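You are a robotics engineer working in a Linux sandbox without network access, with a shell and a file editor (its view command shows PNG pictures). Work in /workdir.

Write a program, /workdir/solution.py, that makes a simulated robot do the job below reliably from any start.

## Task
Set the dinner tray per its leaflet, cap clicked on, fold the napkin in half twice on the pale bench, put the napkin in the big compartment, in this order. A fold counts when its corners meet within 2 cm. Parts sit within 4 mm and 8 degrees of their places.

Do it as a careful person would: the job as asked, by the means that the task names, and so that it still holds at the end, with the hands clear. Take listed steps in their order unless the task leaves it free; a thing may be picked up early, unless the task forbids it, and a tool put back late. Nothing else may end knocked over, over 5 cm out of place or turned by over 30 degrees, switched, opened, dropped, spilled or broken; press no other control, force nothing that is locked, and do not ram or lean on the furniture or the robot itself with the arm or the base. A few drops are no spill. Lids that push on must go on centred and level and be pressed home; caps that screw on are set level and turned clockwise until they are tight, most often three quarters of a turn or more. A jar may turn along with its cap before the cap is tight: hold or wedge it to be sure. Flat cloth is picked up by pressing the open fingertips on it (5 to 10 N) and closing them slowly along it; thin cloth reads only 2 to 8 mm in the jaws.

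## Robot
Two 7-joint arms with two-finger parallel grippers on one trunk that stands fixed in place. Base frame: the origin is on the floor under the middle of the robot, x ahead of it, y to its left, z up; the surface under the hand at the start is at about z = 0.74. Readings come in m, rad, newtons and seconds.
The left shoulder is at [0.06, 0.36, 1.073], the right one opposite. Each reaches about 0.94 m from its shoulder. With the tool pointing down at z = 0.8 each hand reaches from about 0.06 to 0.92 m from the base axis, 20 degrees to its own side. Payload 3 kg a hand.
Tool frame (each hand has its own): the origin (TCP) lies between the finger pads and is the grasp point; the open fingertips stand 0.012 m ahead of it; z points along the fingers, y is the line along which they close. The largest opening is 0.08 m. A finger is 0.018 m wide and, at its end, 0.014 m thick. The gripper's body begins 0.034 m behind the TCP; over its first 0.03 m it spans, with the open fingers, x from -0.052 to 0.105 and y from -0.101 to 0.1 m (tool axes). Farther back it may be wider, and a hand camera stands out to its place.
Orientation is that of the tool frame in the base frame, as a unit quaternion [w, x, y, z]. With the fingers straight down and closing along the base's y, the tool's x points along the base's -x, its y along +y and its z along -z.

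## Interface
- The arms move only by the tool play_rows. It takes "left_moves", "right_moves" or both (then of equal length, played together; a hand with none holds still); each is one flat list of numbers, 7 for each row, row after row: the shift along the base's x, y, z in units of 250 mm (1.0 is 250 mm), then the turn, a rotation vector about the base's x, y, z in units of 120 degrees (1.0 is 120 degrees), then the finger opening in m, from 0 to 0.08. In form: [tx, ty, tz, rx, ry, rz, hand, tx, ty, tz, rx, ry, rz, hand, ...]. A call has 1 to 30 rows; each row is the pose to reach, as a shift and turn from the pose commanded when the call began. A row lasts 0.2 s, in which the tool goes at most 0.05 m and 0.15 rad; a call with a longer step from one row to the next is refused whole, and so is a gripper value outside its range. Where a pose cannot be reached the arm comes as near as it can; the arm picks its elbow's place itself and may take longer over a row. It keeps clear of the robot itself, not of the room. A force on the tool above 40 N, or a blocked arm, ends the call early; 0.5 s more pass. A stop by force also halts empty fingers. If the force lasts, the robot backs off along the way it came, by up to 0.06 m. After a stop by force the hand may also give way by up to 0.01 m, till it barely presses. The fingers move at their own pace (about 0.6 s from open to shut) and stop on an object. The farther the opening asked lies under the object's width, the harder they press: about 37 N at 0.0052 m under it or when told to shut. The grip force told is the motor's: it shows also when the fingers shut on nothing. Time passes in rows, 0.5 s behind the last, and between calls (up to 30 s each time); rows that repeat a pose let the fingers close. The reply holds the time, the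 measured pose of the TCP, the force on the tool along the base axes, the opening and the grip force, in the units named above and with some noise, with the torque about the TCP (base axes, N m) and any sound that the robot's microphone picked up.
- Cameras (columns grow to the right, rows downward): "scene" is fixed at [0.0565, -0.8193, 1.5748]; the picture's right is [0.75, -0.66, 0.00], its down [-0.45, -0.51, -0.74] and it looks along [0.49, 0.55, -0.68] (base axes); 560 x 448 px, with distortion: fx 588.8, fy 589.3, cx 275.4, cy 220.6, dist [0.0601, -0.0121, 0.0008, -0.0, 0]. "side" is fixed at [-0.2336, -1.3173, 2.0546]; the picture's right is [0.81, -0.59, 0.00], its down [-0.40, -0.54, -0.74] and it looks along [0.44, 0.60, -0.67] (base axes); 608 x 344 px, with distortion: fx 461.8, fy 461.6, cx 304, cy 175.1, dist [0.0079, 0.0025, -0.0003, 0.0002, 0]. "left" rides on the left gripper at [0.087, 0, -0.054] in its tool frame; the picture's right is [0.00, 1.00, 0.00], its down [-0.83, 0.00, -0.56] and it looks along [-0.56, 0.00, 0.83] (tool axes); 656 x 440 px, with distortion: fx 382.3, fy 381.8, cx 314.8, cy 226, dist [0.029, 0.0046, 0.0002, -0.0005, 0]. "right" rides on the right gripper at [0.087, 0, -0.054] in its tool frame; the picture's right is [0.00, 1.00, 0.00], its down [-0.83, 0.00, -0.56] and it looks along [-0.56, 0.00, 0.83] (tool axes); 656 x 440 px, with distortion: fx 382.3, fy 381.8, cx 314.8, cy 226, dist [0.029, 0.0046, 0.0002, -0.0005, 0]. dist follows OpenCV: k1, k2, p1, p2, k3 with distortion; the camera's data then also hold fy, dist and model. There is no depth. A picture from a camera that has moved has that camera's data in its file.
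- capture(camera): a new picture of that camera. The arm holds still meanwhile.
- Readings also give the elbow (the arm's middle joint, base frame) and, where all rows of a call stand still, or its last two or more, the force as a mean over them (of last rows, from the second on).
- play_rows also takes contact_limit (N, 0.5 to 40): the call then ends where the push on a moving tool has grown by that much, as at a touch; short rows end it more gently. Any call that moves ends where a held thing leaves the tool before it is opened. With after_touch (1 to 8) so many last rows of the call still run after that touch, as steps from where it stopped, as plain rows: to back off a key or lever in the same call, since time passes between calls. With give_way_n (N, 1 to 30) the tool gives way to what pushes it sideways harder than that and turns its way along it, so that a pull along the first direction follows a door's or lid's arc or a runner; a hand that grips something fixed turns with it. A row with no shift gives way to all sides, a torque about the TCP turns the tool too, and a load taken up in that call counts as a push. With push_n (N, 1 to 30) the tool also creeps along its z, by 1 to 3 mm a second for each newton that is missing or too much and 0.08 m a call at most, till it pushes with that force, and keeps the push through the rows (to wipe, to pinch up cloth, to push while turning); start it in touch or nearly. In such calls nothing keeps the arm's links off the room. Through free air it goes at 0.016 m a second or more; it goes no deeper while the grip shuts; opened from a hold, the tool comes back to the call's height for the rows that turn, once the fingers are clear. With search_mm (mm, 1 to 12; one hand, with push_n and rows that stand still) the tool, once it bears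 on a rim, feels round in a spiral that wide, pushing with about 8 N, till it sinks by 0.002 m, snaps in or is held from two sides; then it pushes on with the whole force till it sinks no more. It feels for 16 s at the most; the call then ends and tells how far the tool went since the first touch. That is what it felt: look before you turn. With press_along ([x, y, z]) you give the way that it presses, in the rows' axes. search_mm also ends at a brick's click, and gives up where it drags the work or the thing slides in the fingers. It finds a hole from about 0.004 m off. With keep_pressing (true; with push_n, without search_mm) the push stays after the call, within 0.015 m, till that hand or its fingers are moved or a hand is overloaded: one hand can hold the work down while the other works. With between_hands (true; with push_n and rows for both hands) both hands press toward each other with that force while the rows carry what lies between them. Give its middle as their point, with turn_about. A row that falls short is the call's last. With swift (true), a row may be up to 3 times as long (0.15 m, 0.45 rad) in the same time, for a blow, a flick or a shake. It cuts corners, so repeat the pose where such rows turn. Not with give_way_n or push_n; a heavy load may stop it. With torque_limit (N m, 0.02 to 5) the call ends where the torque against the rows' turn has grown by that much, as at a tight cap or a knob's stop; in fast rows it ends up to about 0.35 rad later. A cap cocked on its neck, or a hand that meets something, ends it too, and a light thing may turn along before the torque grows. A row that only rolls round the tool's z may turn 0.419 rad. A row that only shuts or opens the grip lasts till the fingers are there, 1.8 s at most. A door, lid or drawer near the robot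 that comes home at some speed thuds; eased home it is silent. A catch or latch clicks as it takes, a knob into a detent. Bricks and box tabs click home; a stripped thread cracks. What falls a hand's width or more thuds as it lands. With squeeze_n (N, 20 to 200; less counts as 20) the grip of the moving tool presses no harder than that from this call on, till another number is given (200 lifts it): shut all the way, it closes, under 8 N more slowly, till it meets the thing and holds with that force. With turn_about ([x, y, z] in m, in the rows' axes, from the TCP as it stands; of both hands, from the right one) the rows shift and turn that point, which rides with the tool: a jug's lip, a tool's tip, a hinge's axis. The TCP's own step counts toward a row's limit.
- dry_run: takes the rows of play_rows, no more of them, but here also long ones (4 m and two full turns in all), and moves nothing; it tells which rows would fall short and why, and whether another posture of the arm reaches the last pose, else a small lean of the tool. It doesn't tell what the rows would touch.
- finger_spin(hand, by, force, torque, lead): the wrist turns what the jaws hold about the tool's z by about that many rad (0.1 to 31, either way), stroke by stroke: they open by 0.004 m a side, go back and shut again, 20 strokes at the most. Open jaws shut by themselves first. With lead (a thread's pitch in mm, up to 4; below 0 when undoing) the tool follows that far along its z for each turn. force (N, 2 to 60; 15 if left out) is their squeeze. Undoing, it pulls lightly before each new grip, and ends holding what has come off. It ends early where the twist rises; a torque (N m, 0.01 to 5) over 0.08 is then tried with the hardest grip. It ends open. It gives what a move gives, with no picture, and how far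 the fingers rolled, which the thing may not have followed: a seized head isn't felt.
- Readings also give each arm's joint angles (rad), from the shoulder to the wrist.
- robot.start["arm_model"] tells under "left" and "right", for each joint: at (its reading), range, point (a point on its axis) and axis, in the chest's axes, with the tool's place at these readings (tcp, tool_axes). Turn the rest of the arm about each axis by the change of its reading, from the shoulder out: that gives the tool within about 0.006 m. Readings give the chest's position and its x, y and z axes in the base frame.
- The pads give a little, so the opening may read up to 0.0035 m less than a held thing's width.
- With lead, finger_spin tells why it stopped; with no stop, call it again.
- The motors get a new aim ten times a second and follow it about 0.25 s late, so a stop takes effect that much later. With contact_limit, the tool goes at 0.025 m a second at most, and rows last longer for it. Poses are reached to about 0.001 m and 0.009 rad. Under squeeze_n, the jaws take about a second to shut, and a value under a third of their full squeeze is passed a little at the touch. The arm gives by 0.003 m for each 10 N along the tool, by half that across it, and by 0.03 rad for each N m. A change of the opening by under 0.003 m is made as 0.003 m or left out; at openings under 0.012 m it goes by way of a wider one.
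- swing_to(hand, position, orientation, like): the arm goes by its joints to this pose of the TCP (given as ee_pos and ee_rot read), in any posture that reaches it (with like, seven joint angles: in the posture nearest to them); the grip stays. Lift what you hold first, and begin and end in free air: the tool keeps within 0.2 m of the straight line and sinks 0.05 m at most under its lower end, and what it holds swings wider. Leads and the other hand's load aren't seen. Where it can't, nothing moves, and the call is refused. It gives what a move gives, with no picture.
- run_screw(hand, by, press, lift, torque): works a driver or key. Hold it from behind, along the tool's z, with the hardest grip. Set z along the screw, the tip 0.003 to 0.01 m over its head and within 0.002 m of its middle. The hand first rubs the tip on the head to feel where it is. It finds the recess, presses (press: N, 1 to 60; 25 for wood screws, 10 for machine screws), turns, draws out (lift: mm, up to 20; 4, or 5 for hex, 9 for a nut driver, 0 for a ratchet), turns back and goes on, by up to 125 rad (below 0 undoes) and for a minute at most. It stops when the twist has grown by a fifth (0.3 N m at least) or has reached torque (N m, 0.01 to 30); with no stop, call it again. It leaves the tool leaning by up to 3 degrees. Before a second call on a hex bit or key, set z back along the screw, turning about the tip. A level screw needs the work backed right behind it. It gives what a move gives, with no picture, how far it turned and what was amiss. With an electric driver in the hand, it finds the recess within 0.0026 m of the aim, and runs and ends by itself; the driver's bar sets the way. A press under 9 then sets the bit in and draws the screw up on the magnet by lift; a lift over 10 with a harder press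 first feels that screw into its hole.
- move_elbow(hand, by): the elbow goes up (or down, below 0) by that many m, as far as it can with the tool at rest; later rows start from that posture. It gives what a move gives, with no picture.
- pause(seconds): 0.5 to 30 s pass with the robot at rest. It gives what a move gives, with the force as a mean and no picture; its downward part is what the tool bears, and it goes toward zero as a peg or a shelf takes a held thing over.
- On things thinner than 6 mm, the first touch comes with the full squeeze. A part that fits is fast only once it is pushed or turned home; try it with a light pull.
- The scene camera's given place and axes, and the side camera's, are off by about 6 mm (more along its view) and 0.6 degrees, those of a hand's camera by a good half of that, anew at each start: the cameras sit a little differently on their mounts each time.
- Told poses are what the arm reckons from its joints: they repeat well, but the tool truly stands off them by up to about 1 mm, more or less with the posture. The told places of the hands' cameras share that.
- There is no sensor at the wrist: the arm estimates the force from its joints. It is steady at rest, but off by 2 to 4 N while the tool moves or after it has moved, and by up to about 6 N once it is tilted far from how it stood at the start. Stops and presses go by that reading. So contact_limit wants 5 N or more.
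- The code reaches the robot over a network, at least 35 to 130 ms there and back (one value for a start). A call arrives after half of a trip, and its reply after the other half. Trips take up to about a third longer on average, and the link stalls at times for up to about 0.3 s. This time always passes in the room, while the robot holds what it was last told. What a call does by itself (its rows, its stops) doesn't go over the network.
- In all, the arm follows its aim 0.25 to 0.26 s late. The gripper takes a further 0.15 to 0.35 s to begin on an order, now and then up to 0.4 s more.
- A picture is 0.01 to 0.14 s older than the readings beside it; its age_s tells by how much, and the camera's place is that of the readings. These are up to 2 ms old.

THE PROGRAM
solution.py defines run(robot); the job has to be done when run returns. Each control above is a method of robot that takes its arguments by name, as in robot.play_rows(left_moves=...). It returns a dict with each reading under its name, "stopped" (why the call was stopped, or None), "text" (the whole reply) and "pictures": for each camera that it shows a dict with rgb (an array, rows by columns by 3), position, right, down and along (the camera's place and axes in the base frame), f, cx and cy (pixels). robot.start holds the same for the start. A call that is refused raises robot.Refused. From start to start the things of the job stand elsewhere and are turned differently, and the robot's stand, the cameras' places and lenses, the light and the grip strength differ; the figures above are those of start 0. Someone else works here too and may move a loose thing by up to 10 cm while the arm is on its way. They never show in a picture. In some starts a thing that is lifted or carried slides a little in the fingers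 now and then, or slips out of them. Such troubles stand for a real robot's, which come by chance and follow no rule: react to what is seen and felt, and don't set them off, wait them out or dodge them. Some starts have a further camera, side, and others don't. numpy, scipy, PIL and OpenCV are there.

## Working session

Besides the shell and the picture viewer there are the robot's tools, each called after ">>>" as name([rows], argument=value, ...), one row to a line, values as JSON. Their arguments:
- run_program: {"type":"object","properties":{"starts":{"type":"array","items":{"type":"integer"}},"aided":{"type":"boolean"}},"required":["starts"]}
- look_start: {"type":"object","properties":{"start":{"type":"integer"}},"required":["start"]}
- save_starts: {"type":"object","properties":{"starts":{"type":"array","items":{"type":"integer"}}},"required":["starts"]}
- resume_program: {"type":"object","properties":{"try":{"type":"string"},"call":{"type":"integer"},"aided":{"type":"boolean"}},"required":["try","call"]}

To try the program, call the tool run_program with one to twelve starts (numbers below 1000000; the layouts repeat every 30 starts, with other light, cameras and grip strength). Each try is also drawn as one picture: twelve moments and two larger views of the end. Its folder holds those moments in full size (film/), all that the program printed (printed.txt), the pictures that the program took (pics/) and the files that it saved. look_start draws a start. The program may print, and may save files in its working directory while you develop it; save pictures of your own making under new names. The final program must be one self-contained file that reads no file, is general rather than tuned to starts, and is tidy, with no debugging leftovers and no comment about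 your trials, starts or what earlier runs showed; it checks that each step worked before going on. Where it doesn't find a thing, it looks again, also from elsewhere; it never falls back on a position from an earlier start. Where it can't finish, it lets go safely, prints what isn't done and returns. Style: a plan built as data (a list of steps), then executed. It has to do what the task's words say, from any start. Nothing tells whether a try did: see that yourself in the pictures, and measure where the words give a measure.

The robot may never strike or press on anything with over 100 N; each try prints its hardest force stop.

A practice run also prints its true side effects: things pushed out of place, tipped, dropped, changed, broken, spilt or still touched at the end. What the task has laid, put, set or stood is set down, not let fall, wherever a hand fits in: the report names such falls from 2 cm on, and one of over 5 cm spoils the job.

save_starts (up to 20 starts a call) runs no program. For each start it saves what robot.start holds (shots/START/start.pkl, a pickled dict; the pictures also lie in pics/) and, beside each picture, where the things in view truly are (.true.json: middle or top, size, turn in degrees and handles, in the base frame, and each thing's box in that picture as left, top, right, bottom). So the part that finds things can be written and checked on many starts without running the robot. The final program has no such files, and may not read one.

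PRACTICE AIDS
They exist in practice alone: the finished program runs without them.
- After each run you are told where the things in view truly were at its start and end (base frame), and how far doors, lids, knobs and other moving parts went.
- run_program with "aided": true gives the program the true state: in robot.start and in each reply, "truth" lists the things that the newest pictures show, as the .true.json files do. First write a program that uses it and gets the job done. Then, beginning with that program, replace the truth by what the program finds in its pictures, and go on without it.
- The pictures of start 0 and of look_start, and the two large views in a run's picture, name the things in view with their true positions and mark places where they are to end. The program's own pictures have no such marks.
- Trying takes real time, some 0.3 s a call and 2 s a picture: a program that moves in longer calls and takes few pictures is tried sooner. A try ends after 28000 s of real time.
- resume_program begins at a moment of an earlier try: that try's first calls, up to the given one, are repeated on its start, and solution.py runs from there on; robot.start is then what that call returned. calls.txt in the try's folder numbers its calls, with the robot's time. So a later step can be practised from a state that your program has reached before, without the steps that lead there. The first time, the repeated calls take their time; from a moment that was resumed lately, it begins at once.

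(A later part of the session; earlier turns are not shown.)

View /workdir/view/out.png

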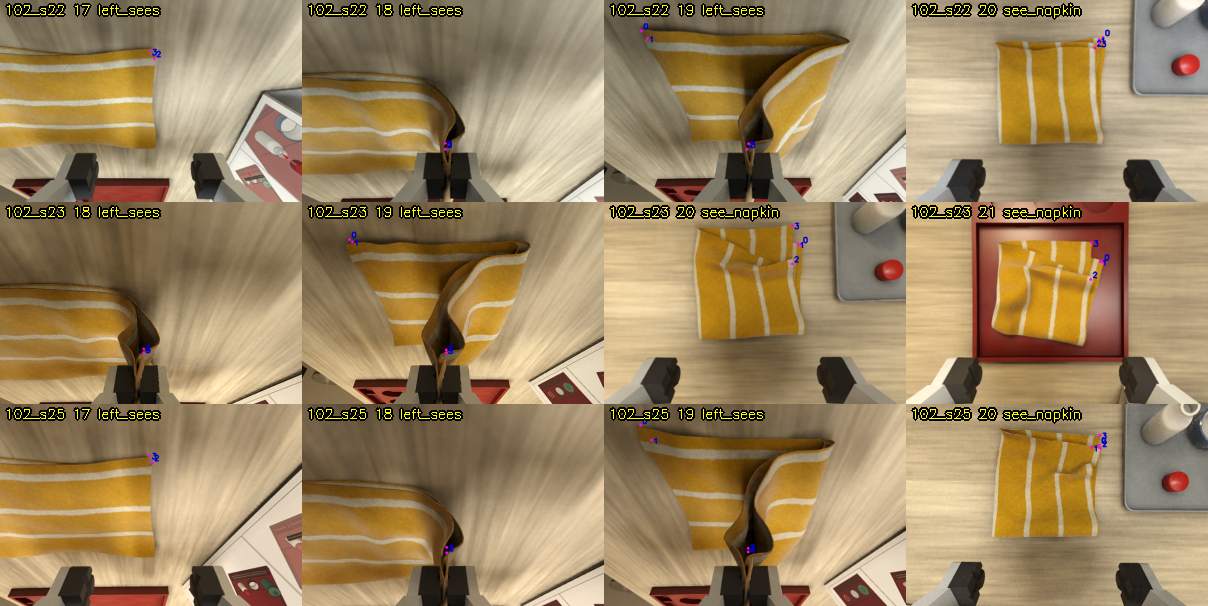

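```bash
cd /workdir && ls && wc -l src/*.py && cat src/h_cloth.py src/i_fold.py src/z_plan.py
```

```text
dev
pics
runs
shots
solution.py
src
start0
tools
variant
view
   90 src/a_base.py
  135 src/b_arms.py
  197 src/c_view.py
   89 src/d_things.py
  162 src/e_parts.py
  141 src/f_job.py
  361 src/g_tray.py
   68 src/h_cloth.py
  292 src/i_fold.py
   42 src/z_plan.py
 1577 total
# ---------------------------------------------------------------- seeing the napkin

NAPKIN = 0.32               # the length of its side
CLOTH = BENCH + 0.004       # the height at which its edges lie
DIAGONALS = np.array([[-1, 1], [-1, -1], [1, -1], [1, 1]]) / math.sqrt(2)
NEAR_LEFT, NEAR_RIGHT, FAR_RIGHT, FAR_LEFT = range(4)


def disc(size):
    return cv2.getStructuringElement(cv2.MORPH_ELLIPSE, (size, size))


class Cloth:
    """The napkin in one picture: the points that it covers, a mm apart, and its four outermost corners."""

    def __init__(self, view, within, z=CLOTH):
        grid = grid_round(view.on_plane(view.centre, BENCH)[0], 0.33, 0.001)
        yellow = view.from_above(-view.blue * (view.red > 0.05) * (view.red < 0.6), grid, z)
        body = cv2.morphologyEx(np.uint8((yellow > 0.7) & within(grid)), cv2.MORPH_OPEN, disc(3))
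        line = cv2.morphologyEx(view.from_above(-view.blue, grid, z), cv2.MORPH_TOPHAT, disc(7)) > 0.07
        hem = line & (yellow > 0.3) & within(grid) & (cv2.dilate(body, disc(25)) > 0)     # beyond a white stripe
        mask = ndimage.binary_fill_holes(cv2.morphologyEx(body | hem, cv2.MORPH_CLOSE, disc(17)))
        found = patches(cv2.morphologyEx(np.uint8(mask), cv2.MORPH_OPEN, disc(5)), 2500)
        if not found:
            raise Failed("the napkin is not in the picture")
        self.view, self.points = view, grid[found[0]]
        self.whole = view.shows(view.project(at(self.points, z)), 5).all()
        self.area = len(self.points) * 0.001 ** 2
        self.yaw = wrap(cv2.minAreaRect(self.points.astype(np.float32))[2], 90)
        self.corners = np.array([self.outermost(placed(way, (0, 0, self.yaw))) for way in DIAGONALS])
        self.middle = self.corners.mean(0)
        self.sides = norm(np.roll(self.corners, -1, 0) - self.corners)      # from each corner to the next

    def outermost(self, way):
        reach = self.points @ way
        tip = self.points[reach > reach.max() - 0.002].mean(0)
        return tip + 0.004 * np.asarray(way)

    def centred(self, spot, leftward):
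        """A spot near the open napkin's middle line, put right on it by the stripe that runs beside that line."""
        steps = np.arange(-0.026, 0.016, 0.0005)
        grid = spot + steps[:, None, None] * leftward + np.linspace(-0.005, 0.005, 6)[:, None] * left_of(leftward)
        blue = self.view.from_above(self.view.blue, grid, BENCH + 0.002).mean(1)
        white = np.maximum(blue - np.median(blue) - 0.15, 0)
        return spot + (np.average(steps, weights=white) + 0.0045) * leftward if white.max() > 0.15 else spot


def on_bench(job):
    return lambda points: points[..., 0] > job.edge + 0.002


def see_napkin(job, hand, height, z=CLOTH):
    """Looks straight down on the napkin where it was last seen or laid; if it isn't there, all over the bench."""
    spots = [] if job.napkin is None else [job.napkin]
    for spot in spots + [placed(offset, job.prep) for offset in ((0.18, 0.12), (0.05, -0.3), (0.2, -0.1), (0.0, 0.1))]:
        for _ in range(2):
            waypoint = looking_at(spot + (0.08 * height, 0), height, *((-45, 25) if hand == "left" else (0, 34)))
            try:
                cloth = Cloth(job.look(hand, waypoint), on_bench(job), z)
            except Failed:
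                break
            job.napkin = spot = cloth.middle
            if cloth.whole:
                return cloth
            height = max(height, 0.43)
    raise Failed("the napkin is nowhere to be seen")


# ---------------------------------------------------------------- handling the napkin

SPREAD, SMOOTH, FOLDED_ONCE, FOLDED_TWICE, STOWED = "spread", "smooth", "folded once", "folded twice", "stowed"
INSET = 0.02                # how far from both its edges a corner is pinched
HOLD_SPAN = 0.256           # between the hands that hold two such corners


def abreast(middle, span, yaws, angle=90.0, pitches=(0, 0), opening=None):
    """Waypoints for both hands' fingertips, the left one at this bearing from the right one; the yaws hold for 90."""
    half = at(heading(angle), 0) * span / 2
    return {hand: tips_at(np.add(middle, sign * half), down(angle - 90 + yaw, pitch), opening)
            for hand, sign, yaw, pitch in zip(HANDS, (1, -1), yaws, pitches)}


def line_of_hands(arms):
    """The middle between both hands' fingertips, their span, and the left one's bearing from the right one."""
    left, right = (arms.tips(hand)[:2] for hand in HANDS)
    return (left + right) / 2, norm(left - right), bearing(left - right) % 360


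def leaflet_foot(job, *ys):
    return min(job.leaflet[0] - (y - job.leaflet[1]) * math.tan(math.radians(job.leaflet[2])) for y in ys)


def free_bench(job):
    """The least and the greatest y between the two trays."""
    return placed(rectangle(*TRAY_SIZE), job.tray)[:, 1].max(), placed(rectangle(*PREP_SIZE), job.prep)[:, 1].min()


def step_aside(arms, worker):
    """Takes the other hand out of the way of the one that is to work."""
    other = "left" if worker == "right" else "right"
    if norm(arms.pos(other) - PARKED[other][0]) > 0.1:
        arms.travel(**{other: PARKED[other]})


def has_cloth(arms, hand):
    return 0.0012 < arms.opening(hand) < 0.013


def keep_hold(arms, *hands):
    if not all(has_cloth(arms, hand) for hand in hands):
        raise Failed("the napkin has slipped")


def jaws_at(grips, opening, gap, z, tilt=0.0):
    """Waypoints for the hands of grips, {hand: (spot, rotation, outward)}, as they shut from an opening to a gap.

    Given an outward way, the inner finger stays and the outer one, tilted down on the bench, scoops up the edge."""
    return {hand: tips_at(at(spot - np.multiply(outward, opening - max(gap, 0.003)) / 2, z),
                          Rotation.from_rotvec(at(left_of(outward), 0) * tilt, degrees=True) * rotation, gap)
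            for hand, (spot, rotation, outward) in grips.items()}


def pinch(arms, grips, opening, push=12, step=0.004, tilts=(0, 0)):
    """Presses the open fingers on the cloth and shuts them."""
    def poses(gap, z=BENCH + 0.0062):
        return jaws_at(grips, opening, gap, z, np.interp(gap, (0.012, opening), tilts[::-1]))

    for _ in range(2):
        arms.go(poses(opening, BENCH + 0.05), poses(opening, BENCH + 0.025), speed=0.06, squeeze_n=200)
        arms.go(poses(opening), speed=0.06)
        rows = [poses(gap) for gap in np.r_[[opening] * 6, np.arange(opening - step, 0.0119, -step), 0.006, 0, 0, 0]]
        arms.follow({hand: [row[hand] for row in rows] for hand in grips}, push_n=push, press_along=[0, 0, -1])
        arms.follow({hand: [(None, None, 0.0), (arms.pos(hand) + 0.008 * UP,)] for hand in grips}, speed=0.06)
        grips = {hand: grip for hand, grip in grips.items() if not has_cloth(arms, hand)}
        if not grips:
            return
    raise Failed("the fingers did not get hold of the napkin")


def release(arms, grips, opening, z):
    """Undoes a scoop with the fingertips at this height, so that the edge unrolls outward."""
    gaps = np.r_[0, np.arange(0.014, opening, 0.008), opening]
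    arms.go(*[jaws_at(grips, opening, gap, z) for gap in gaps], jaws_at(grips, opening, opening, z + 0.05), speed=0.06)


def stroke(arms, hand, start, end, yaw=0):
    """Presses the shut fingertips on the cloth and draws it along."""
    arms.travel(**{hand: tips_at(at(start, BENCH + 0.015), down(yaw), 0.0)})
    arms.move(hand, *[tips_at(at(spot, BENCH - 0.0005), down(yaw)) for spot in (start, start, end, end)], speed=0.04)
    arms.rise(hand, 0.06)


def take_corner(job, hand, corner, inward, yaw):
    """Pinches across a corner, turned from the yaw given as little as keeps the fingers off the trays."""
    spot, tips = corner + INSET * math.sqrt(2) * heading(inward), hand_underside(0.04)
    turn = min((0, -10, 10, -20, 20, -30, 30),
               key=lambda turn: job.floor(placed(tips[tips[:, 2] < 0], (*spot, yaw + turn)), 0.002).max())
    job.arms.travel(**{hand: tips_at(at(spot, BENCH + 0.09), down(yaw + turn), 0.04)})
    pinch(job.arms, {hand: (spot, down(yaw + turn), np.zeros(2))}, 0.04)


def take_edge(job):
    """Draws out the corner that sticks out of the heap, till the next one shows, and takes both."""
    arms, heap = job.arms, see_napkin(job, "left", 0.32)
    corner = heap.outermost(DIAGONALS[NEAR_RIGHT])
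    goal = np.array([corner[0] + 0.025, heap.points[:, 1].max() - 0.285])
    if norm(corner - SHOULDER["right"]) > 0.778:
        stroke(arms, "left", corner + (0.018, 0.014), goal + (-0.012, 0.025))
        corner = goal + (-0.03, 0.011)
    step_aside(arms, "right")
    view = job.look("right", tips_at(at(corner + INSET, BENCH + 0.09), down(25), WIDE))
    corner = Cloth(view, lambda points: norm(points - corner) < 0.11).outermost(DIAGONALS[NEAR_RIGHT])
    take_corner(job, "right", corner, 49, 25)
    arms.go({"right": (at(arms.pos("right"), BENCH + 0.047),)}, {"right": tips_at(at(goal, BENCH + 0.03), down(0))},
            speed=0.12)
    keep_hold(arms, "right")
    drawn = Cloth(job.look("left", looking_at(heap.corners[NEAR_LEFT], 0.30, -45, 25)), on_bench(job))
    corner = drawn.outermost(DIAGONALS[NEAR_LEFT])
    inward = bearing(goal - INSET - corner) + 45
    take_corner(job, "left", corner - 0.002 * heading(inward), inward, inward)


def spare_depth(job):
    """How much farther from the bench's edge than needs be the leaflet lets the napkin lie."""
    return np.clip(leaflet_foot(job, *free_bench(job)) - job.edge - 0.40, 0, 0.015)


def spread(job, _):
    """Lifts the napkin by two corners and lays it out toward the robot, between the trays."""
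    arms = job.arms
    take_edge(job)
    middle, span, angle = line_of_hands(arms)
    x, y = job.edge + spare_depth(job), free_bench(job)[0] + 0.193
    far = min(0.34, leaflet_foot(job, y - 0.16, y + 0.16) - 0.025 - x)

    def held(ahead, z, yaw=20, opening=None):
        return abreast((x + ahead, y, z), HOLD_SPAN, (-45, yaw), opening=opening)

    arms.go({hand: (at(arms.pos(hand), BENCH + 0.065),) for hand in HANDS},
            abreast(at(middle, 0.91), HOLD_SPAN, (-45, 10), angle),
            abreast(at(middle - (0.04, 0.06), 1.07), HOLD_SPAN, (-45, 20), (angle + 90) / 2),
            abreast((x + 0.2, y + 0.16, 1.07), HOLD_SPAN, (-45, 20)), held(0.2, 1.07), held(far, 1.06), speed=0.15)
    keep_hold(arms, *HANDS)
    job.napkin = np.array([x + 0.17, y])
    arms.go(held(far, 1.02), held(0.205, 0.90), held(0.135, 0.825, -15), held(0.085, 0.80, -15),
            held(0.073, 0.765, -15), held(0.06, 0.747, -15), speed=0.1)
    arms.go(*[held(0.06 - gap / 5, 0.747, -15, gap) for gap in (0.014, 0.022, 0.03, 0.04, 0.04)],
            held(0.054, 0.775, -15), held(0.074, 0.81, -15), held(0.115, 0.88, -15), speed=0.1)


def overlook(job, height, z=CLOTH):
    """Has the right camera look at the napkin, with the left hand out of the way."""
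    step_aside(job.arms, "right")
    job.cloth = see_napkin(job, "right", height, z)
    return job.cloth


def check_spread(job, result):
    cloth = overlook(job, 0.42)
    if cloth.area > 0.78 * NAPKIN ** 2:
        job.done.add(result)


def smooth(job, _):
    """Strokes the corners that fall short outward with the shut left fingertips, which pulls out the pleats."""
    arms, cloth = job.arms, job.cloth
    step_aside(arms, "left")
    for near, far, yaw, aside in ((NEAR_LEFT, FAR_LEFT, 0, 0.010), (NEAR_RIGHT, FAR_RIGHT, -90, -0.018)):
        start = cloth.corners[near] - 0.017 * placed(DIAGONALS[near], (0, 0, cloth.yaw))
        short = NAPKIN - 0.004 - norm(cloth.corners[far] - cloth.corners[near])
        stroke(arms, "left", start, start + (-np.clip(short, 0.010, 0.035), aside), yaw)


def check_smooth(job, result):
    cloth = overlook(job, 0.42)
    if cloth.area > 0.9 * NAPKIN ** 2:
        job.done.add(result)


def fold_once(job, _):
    """Pinches up the middle line, lifts till both halves hang, and lays them down along it toward the dinner tray."""
    arms, corners, opening = job.arms, job.cloth.corners, 0.045
    near, far = corners[[NEAR_LEFT, NEAR_RIGHT]].mean(0), corners[[FAR_LEFT, FAR_RIGHT]].mean(0)
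    ahead = unit(far - near)
    near, far = (job.cloth.centred(spot, left_of(ahead)) for spot in (near + 0.018 * ahead, far - 0.014 * ahead))
    middle, span, angle = (near + far) / 2, norm(far - near), bearing(ahead) + 180
    arms.travel(left=tips_at(at(near + (0.07, 0.25), 0.92), down(0), opening),
                right=tips_at(at(far - (0.02, 0.08), 0.92), down(0), opening))
    arms.go(abreast(at(middle, 0.82), span, (-90, -90), angle))
    pinch(arms, {hand: (spot, down(angle - 180), np.zeros(2)) for hand, spot in zip(HANDS, (near, far))},
          opening, 14, 0.008)
    x, y, drop = job.edge + 0.172 + spare_depth(job), free_bench(job)[1] - 0.03, (NAPKIN - opening) / 2
    taut = min(span + 0.006, 0.292)
    back = np.clip(x + 0.222 - leaflet_foot(job, y - 0.04, y - 0.18), 0, 0.048)     # room for the second fold

    def held(along, z, back=0.0, gap=None):
        return abreast((x - back, y - along, z), taut, (-90, -90), 180, opening=gap)

    arms.go(abreast(at(middle, 0.80), span, (-90, -90), angle),
            abreast(at(middle + (0, 0.04), 0.915), taut, (-90, -90), angle), held(0, BENCH + drop + 0.03), speed=0.1)
    keep_hold(arms, *HANDS)
    job.napkin = np.array([x - back, y - 0.11])
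    arms.go(held(0.005, BENCH + drop + 0.005), held(drop + 0.015, 0.765), held(drop + 0.024, 0.753),
            held(drop + 0.03, 0.75, back), speed=0.08)
    arms.go(held(drop + 0.03, 0.75, back, 0.025), held(drop + 0.052, 0.755, back), held(drop + 0.052, 0.85, back / 2),
            speed=0.08)


def check_fold_once(job, result):
    cloth = overlook(job, 0.38)
    if cloth.sides[FAR_RIGHT] < 0.175:
        job.done.add(result)


def left_sees(job, way, within):
    """The napkin's outermost point this way, as the left camera shows it from where it is."""
    return Cloth(job.look("left"), lambda points: on_bench(job)(points) & within(points)).outermost(way)


def fold_twice(job, _):
    """Scoops up the strip's far end with both hands and lays it back on the near end."""
    arms, corners, bite = job.arms, job.cloth.corners, 0.042
    outward = unit(corners[[FAR_LEFT, FAR_RIGHT]].mean(0) - corners[[NEAR_LEFT, NEAR_RIGHT]].mean(0))
    across, angle, opening = left_of(outward), bearing(outward) + 90, bite + 0.012
    span, yaws, leans = 0.126, (-90, 90), (-14, -14)
    spare = (corners[FAR_LEFT] - corners[FAR_RIGHT]) @ across - span
    spots = [corners[corner] + share * spare * across + (opening / 2 - bite) * outward
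             for corner, share in ((FAR_LEFT, -0.62), (FAR_RIGHT, 0.38))]
    middle = np.mean(spots, 0)
    arms.travel(**abreast(at(middle - (0.03, 0), 0.92), 0.3, yaws, angle, (0, -15), opening))
    arms.go(abreast(at(middle, 0.835), span + 0.01, yaws, angle, leans))
    error = left_sees(job, placed(DIAGONALS[FAR_LEFT], (0, 0, angle - 90)), lambda points: True) - corners[FAR_LEFT]
    grips = {"left": (spots[0], down(angle - 180), outward), "right": (spots[1], down(angle, -17), outward)}
    pinch(arms, grips, opening, 18, tilts=(1.9, 3.6))
    middle, span, angle = line_of_hands(arms)
    beside = corners[FAR_LEFT][1] - middle[1]

    def held(xy, z, gap=None):
        return abreast(at(xy, z), span, yaws, 90, leans, gap)

    top = np.array([min(middle[0] + 0.066, leaflet_foot(job, middle[1] - 0.1, middle[1] + 0.1) - 0.015), middle[1]])
    raised = abreast(at(middle - 0.008 * outward, 0.765), span, yaws, angle, (0, -17))
    arms.go(raised, held(middle - (0.04, 0), 0.80), speed=0.08)
    if (left_sees(job, outward, lambda points: True) - middle) @ outward > 0.005:
        arms.go(raised, speed=0.08)
        release(arms, grips, opening, BENCH + 0.008)
        raise Failed("a layer of the napkin stayed on the bench")
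    arms.go(held(middle - (0.01, 0), 0.83), held(top, 0.895), held(top - (0.072, 0), 0.875),
            held(top - (0.122, 0), 0.835), speed=0.08)
    keep_hold(arms, *HANDS)
    free = left_sees(job, DIAGONALS[NEAR_LEFT], lambda points: points[..., 0] < top[0] - 0.15) - error
    if norm(free - top - (-0.207, beside)) > 0.04:
        raise Failed("the napkin's free end does not lie straight")
    end, job.napkin = free + (0.002, -beside - 0.004), free + (0.08, -0.08)

    def over(ahead, z, gap=None):
        return held(end + (ahead, 0), z, gap)

    arms.go(over(0.078, 0.795), over(0.063, 0.775), speed=0.06)
    arms.go(*[over(0.063, 0.775, 0.05)] * 4)
    unroll = over(0.083, 0.795), over(0.087, 0.795, 0.0), over(0.087, 0.775), over(0.087, 0.751), over(0.039, 0.751)
    flatten = over(0.033, 0.77), over(0.007, 0.77), over(0.003, 0.746), over(0.003, 0.746), over(0.003, 0.77)
    arms.go(*unroll, *flatten, speed=0.06)
    arms.go(over(0.003, 0.83, 0.05), speed=0.1)


def check_fold_twice(job, result):
    cloth = overlook(job, 0.28)
    if max(cloth.sides) < 0.185:
        job.done.add(result)


def stow(job, _):
    """Scoops up the folded napkin by its closed corner and draws it over the rim into the compartment."""
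    arms, corners, bite = job.arms, job.cloth.corners, 0.055
    along, opening = unit(corners[FAR_RIGHT] - corners[NEAR_RIGHT]), bite + 0.012
    outward, yaw = -left_of(along), bearing(along)
    spot = corners[FAR_RIGHT] - 0.033 * along + (opening / 2 - bite - 0.002) * outward
    arms.travel(right=tips_at(at(spot, 0.84), down(yaw), opening))
    pinch(arms, {"right": (spot, down(yaw), outward)}, opening, tilts=(1.0, 2.5))
    tips, job.napkin = arms.tips("right")[:2], placed(COMPARTMENT, job.tray)

    def held(local, z, turn, gap=None):
        return {"right": tips_at(at(placed(local, job.tray), z), down(job.tray[2] + turn), gap)}

    end = np.add(COMPARTMENT, (0.072, -0.09)) + seen_from(tips, (*corners[FAR_RIGHT], yaw))
    arms.go({"right": tips_at(at(tips, 0.785), down(yaw))}, speed=0.05)
    arms.go(held((0.054, 0.185), 0.785, -20), held((0.049, 0.045), 0.785, -40), held(end + (-0.055, 0.035), 0.785, -30),
            held(end, 0.775, 0), held(end, 0.765, 0), speed=0.08)
    keep_hold(arms, "right")
    arms.go(*[held(end - (0, gap / 2), 0.765, 0, gap) for gap in np.r_[np.arange(0.014, opening, 0.008), opening]],
            held(end - (0, opening / 2), 0.815, 0), speed=0.06)


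def check_stowed(job, result):
    cloth = overlook(job, 0.30, CLOTH + 0.007)
    if np.all(np.abs(seen_from(cloth.points, job.tray) - COMPARTMENT) < np.divide(COMPARTMENT_SIZE, 2) + 0.004):
        job.done.add(result)


# ---------------------------------------------------------------- the plan

# A step acts, and its check then notes in job.done whether the result is there; it may also strike earlier ones.
Step = namedtuple("Step", "what result act check tries")
PLAN = [
    Step("look round", SURVEYED, lambda job, _: survey(job), None, 3),
    Step("stand the tea cup in its well", CUP_SEAT, fill_seat, check_seat, 6),
    Step("stand the dipping dish in its well", DISH_SEAT, fill_seat, check_seat, 6),
    Step("put the lid on the cup", LID_SEAT, fill_seat, check_seat, 6),
    Step("stand the vinegar flask in its well", FLASK_SEAT, fill_seat, check_seat, 6),
    Step("click the cap on the flask", CAP_SEAT, fill_seat, check_seat, 6),
    Step("lay the first chopstick in the slot", INNER_STICK_SEAT, fill_seat, check_seat, 6),
    Step("lay the second chopstick in the slot", OUTER_STICK_SEAT, fill_seat, check_seat, 6),
    Step("spread the napkin on the bench", SPREAD, spread, check_spread, 2),
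    Step("smooth the napkin", SMOOTH, smooth, check_smooth, 4),
    Step("fold the napkin in half", FOLDED_ONCE, fold_once, check_fold_once, 1),
    Step("fold it in half again", FOLDED_TWICE, fold_twice, check_fold_twice, 4),
    Step("put the napkin in the big compartment", STOWED, stow, check_stowed, 1),
]


def attempt(job, action, step):
    """Runs a step's act or check; if that fails, the hands let go."""
    try:
        action(job, step.result)
    except (Failed, job.arms.robot.Refused) as trouble:
        print(f"{step.what}: {trouble}")
        let_go(job)


def run(robot):
    job, tried = Job(robot), Counter()
    while open_steps := [step for step in PLAN if step.result not in job.done]:
        step = open_steps[0]
        if tried[step.what] == step.tries:
            print("Not done:", "; ".join(step.what for step in open_steps))
            return
        tried[step.what] += 1
        attempt(job, step.act, step)
        if step.check:
            attempt(job, step.check, step)
    print("The job is done.")
```

```bash
cd /workdir && cat src/a_base.py src/b_arms.py
```

```text
"""Sets the dinner tray, folds the napkin twice and lays it in the big compartment."""
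import contextlib
import copy
import functools
import math
from collections import Counter, namedtuple

import cv2
import numpy as np
from scipy import ndimage
from scipy.optimize import least_squares
from scipy.spatial.transform import Rotation

HANDS = ("left", "right")
UP = np.array([0.0, 0.0, 1.0])
BENCH = 0.74                # height of the bench top
TIP = 0.012                 # the fingertips stand this far ahead of the TCP
WIDE = 0.08                 # the largest opening
ROW_TIME = 0.2
CAMERA = np.array([0.087, 0.0, -0.054])     # a hand's camera and its line of sight, in tool axes
SIGHT = np.array([-0.5626, 0.0, 0.8267])
FINGERS_DOWN = Rotation.from_quat([0.0, 1.0, 0.0, 0.0])


class Failed(Exception):
    """Something that could not be done."""


# ---------------------------------------------------------------- geometry (m and degrees)

def norm(v):
    return np.linalg.norm(v, axis=-1)


def unit(v):
    v = np.asarray(v, float)
    return v / np.maximum(norm(v), 1e-12)[..., None]


def heading(angle):
    return np.stack([np.cos(np.radians(angle)), np.sin(np.radians(angle))], -1)


def bearing(v):
    return math.degrees(math.atan2(v[1], v[0]))


def left_of(v):
    v = np.asarray(v, float)
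    return np.stack([-v[..., 1], v[..., 0]], -1)


def wrap(angle, period=360.0):
    return (angle + period / 2) % period - period / 2


def at(xy, z):
    xy = np.asarray(xy, float)[..., :2]
    return np.concatenate([xy, np.broadcast_to(z, xy.shape[:-1])[..., None]], -1)


def placed(local, pose):
    """Plane points given in the frame of a pose (x, y, yaw), in the base frame."""
    local, ahead = np.asarray(local, float), heading(pose[2])
    return np.asarray(pose[:2]) + local[..., :1] * ahead + local[..., 1:2] * left_of(ahead)


def seen_from(points, pose):
    """The inverse of placed."""
    offset, ahead = np.asarray(points, float)[..., :2] - pose[:2], heading(pose[2])
    return np.stack([offset @ ahead, offset @ left_of(ahead)], -1)


def down(yaw=0.0, pitch=0.0):
    """Fingers down. At yaw 0 the camera is on the robot's side; pitch leans the fingertips toward it."""
    return Rotation.from_euler("yz", [pitch, yaw], degrees=True) * FINGERS_DOWN


def tips_at(point, rotation, opening=None):
    """The waypoint that brings the fingertips to a point."""
    return np.asarray(point, float) - rotation.apply([0, 0, TIP]), rotation, opening


def looking_at(xy, height, yaw=0.0, pitch=34.0, opening=WIDE):
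    """The waypoint from which a hand's camera, this high over the bench, has a spot in its middle."""
    rotation = down(yaw, pitch)
    sight = rotation.apply(SIGHT)
    return at(xy, BENCH) + sight * height / sight[2] - rotation.apply(CAMERA), rotation, opening


# ---------------------------------------------------------------- arms

SHOULDER = {"left": np.array([0.06, 0.36]), "right": np.array([0.06, -0.36])}
WRIST_MIDDLE = {"left": -45.0, "right": 45.0}   # the middle of the yaw's range, from the arm's bearing
WRIST_SWING = 150.0
SAFE_HEIGHT = 0.89                              # the TCP passes over all that lies on the bench


def free_yaw(hand, xy, yaw):
    """The yaw as the wrist counts it at this spot, and how far it lies from the end of its range."""
    middle = bearing(xy[:2] - SHOULDER[hand]) + WRIST_MIDDLE[hand]
    return middle + wrap(yaw - middle), WRIST_SWING - abs(wrap(yaw - middle))


class Arms:
    """Moves the hands through waypoints (position, rotation, opening); None keeps the last value."""

    def __init__(self, robot):
        self.robot = robot
        self.state = robot.start
        self.snaps = 0          # how often the microphone has heard something click home
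        self.grip = {hand: min(WIDE, robot.start[hand + "_opening"]) for hand in HANDS}

    def pos(self, hand):
        return np.array(self.state[hand + "_ee_pos"], float)

    def rot(self, hand):
        w, x, y, z = self.state[hand + "_ee_rot"]
        return Rotation.from_quat([x, y, z, w])

    def tips(self, hand):
        return self.pos(hand) + self.rot(hand).apply([0, 0, TIP])

    def yaw(self, hand):
        return free_yaw(hand, self.pos(hand), bearing(self.rot(hand).apply([0, 1, 0])) - 90)[0]

    def opening(self, hand):
        return self.state[hand + "_opening"]

    def holds(self, hand):
        return self.opening(hand) > self.grip[hand] + 0.001 and self.state[hand + "_grasp_force"] > 1

    def call(self, name, **arguments):
        reply = getattr(self.robot, name)(**arguments)
        if "left_ee_pos" in reply:
            self.state = reply
        self.snaps += "snap" in reply["text"].partition("heard")[2]
        return reply

    def _rows(self, paths, speed, turn_speed):
        """Cuts the legs between waypoints into rows, the same number for both hands."""
        last = {hand: (self.pos(hand), self.rot(hand), self.grip[hand]) for hand in paths}
        rows = {hand: [] for hand in paths}
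        for leg in zip(*paths.values()):
            goals, count = {}, 1
            for hand, waypoint in zip(paths, leg):
                given = tuple(waypoint) + (None,) * (3 - len(waypoint))
                p, r, g = (old if new is None else new for old, new in zip(last[hand], given))
                goals[hand] = (np.asarray(p, float), r, g)
                count = max(count, math.ceil(norm(p - last[hand][0]) / (speed * ROW_TIME)),
                            math.ceil((r * last[hand][1].inv()).magnitude() / (turn_speed * ROW_TIME)))
            for hand, (p, r, g) in goals.items():
                p0, r0, _ = last[hand]
                turn = (r * r0.inv()).as_rotvec()
                rows[hand] += [(p0 + (p - p0) * k / count, Rotation.from_rotvec(turn * k / count) * r0, g)
                               for k in range(1, count + 1)]
            last = goals
        return rows

    def _moves(self, rows):
        moves = {}
        for hand, own in rows.items():
            p0, r0 = self.pos(hand), self.rot(hand)
            moves[hand + "_moves"] = [float(v) for p, r, g in own for v in (
                *((p - p0) / 0.25), *((r * r0.inv()).as_rotvec() / math.radians(120)), np.clip(g, 0, WIDE))]
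        return moves

    def follow(self, paths, speed=0.2, turn_speed=0.7, **options):
        """Plays {hand: waypoints}; gives why it was stopped, or None."""
        rows = self._rows(paths, speed, turn_speed)
        total = len(next(iter(rows.values())))
        size = math.ceil(total / math.ceil(total / 30))
        for first in range(0, total, size):
            part = {hand: own[first:first + size] for hand, own in rows.items()}
            reply = self.call("play_rows", **self._moves(part), **options)
            self.grip.update({hand: own[-1][2] for hand, own in part.items()})
            if reply["stopped"]:
                return reply["stopped"]
            for hand, own in part.items():
                p, r, _ = own[-1]
                if "push_n" not in options and (norm(self.pos(hand) - p) > 0.015
                                                or (self.rot(hand) * r.inv()).magnitude() > 0.08):
                    return f"the {hand} arm fell short"
        return None

    def move(self, hand, *waypoints, **options):
        return self.follow({hand: list(waypoints)}, **options)

    def go(self, *poses, **options):
        """Plays a list of {hand: waypoint}, which has to run through."""
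        stopped = self.follow({hand: [pose[hand] for pose in poses] for hand in poses[0]}, **options)
        if stopped:
            raise Failed(stopped)

    def rise(self, hand, by, opening=None):
        return self.move(hand, (self.pos(hand) + by * UP, None, opening), speed=0.12)

    def straighten(self, hand, slack=0.7):
        """Brings the elbow back over the line from shoulder to hand, if it has wandered off."""
        joints = self.state[hand + "_joint angles"]
        toward = math.radians(bearing(self.pos(hand)[:2] - SHOULDER[hand]))
        if max(abs(joints[2]), abs(joints[4])) > slack:
            self.go({hand: (at(self.pos(hand), max(self.pos(hand)[2], SAFE_HEIGHT + 0.06)),)})
            roll = toward - math.radians(self.yaw(hand))
            side = 1 if hand == "right" else -1
            with contextlib.suppress(self.robot.Refused):
                self.call("swing_to", hand=hand, position=self.state[hand + "_ee_pos"],
                          orientation=self.state[hand + "_ee_rot"],
                          like=[side * toward, joints[1], 0.0, joints[3], 0.0, joints[5], side * roll])

    def travel(self, **goals):
        """Takes empty hands up, over and down to their waypoints, turning each wrist the way it can."""
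        legs = [{}, {}, {}, {}]
        for hand, (position, rotation, opening) in goals.items():
            self.straighten(hand)
            here = self.pos(hand)
            first, last = (at(p, max(p[2], SAFE_HEIGHT)) for p in (here, position))
            turn = free_yaw(hand, position, bearing(rotation.apply([0, 1, 0])) - 90)[0] - self.yaw(hand)
            halfway = Rotation.from_euler("z", -turn / 2, degrees=True) * rotation
            for leg, waypoint in zip(legs, [(first,), ((first + last) / 2, halfway, opening), (last, rotation),
                                            (position,)]):
                leg[hand] = waypoint
        self.go(*legs, speed=0.24)
```

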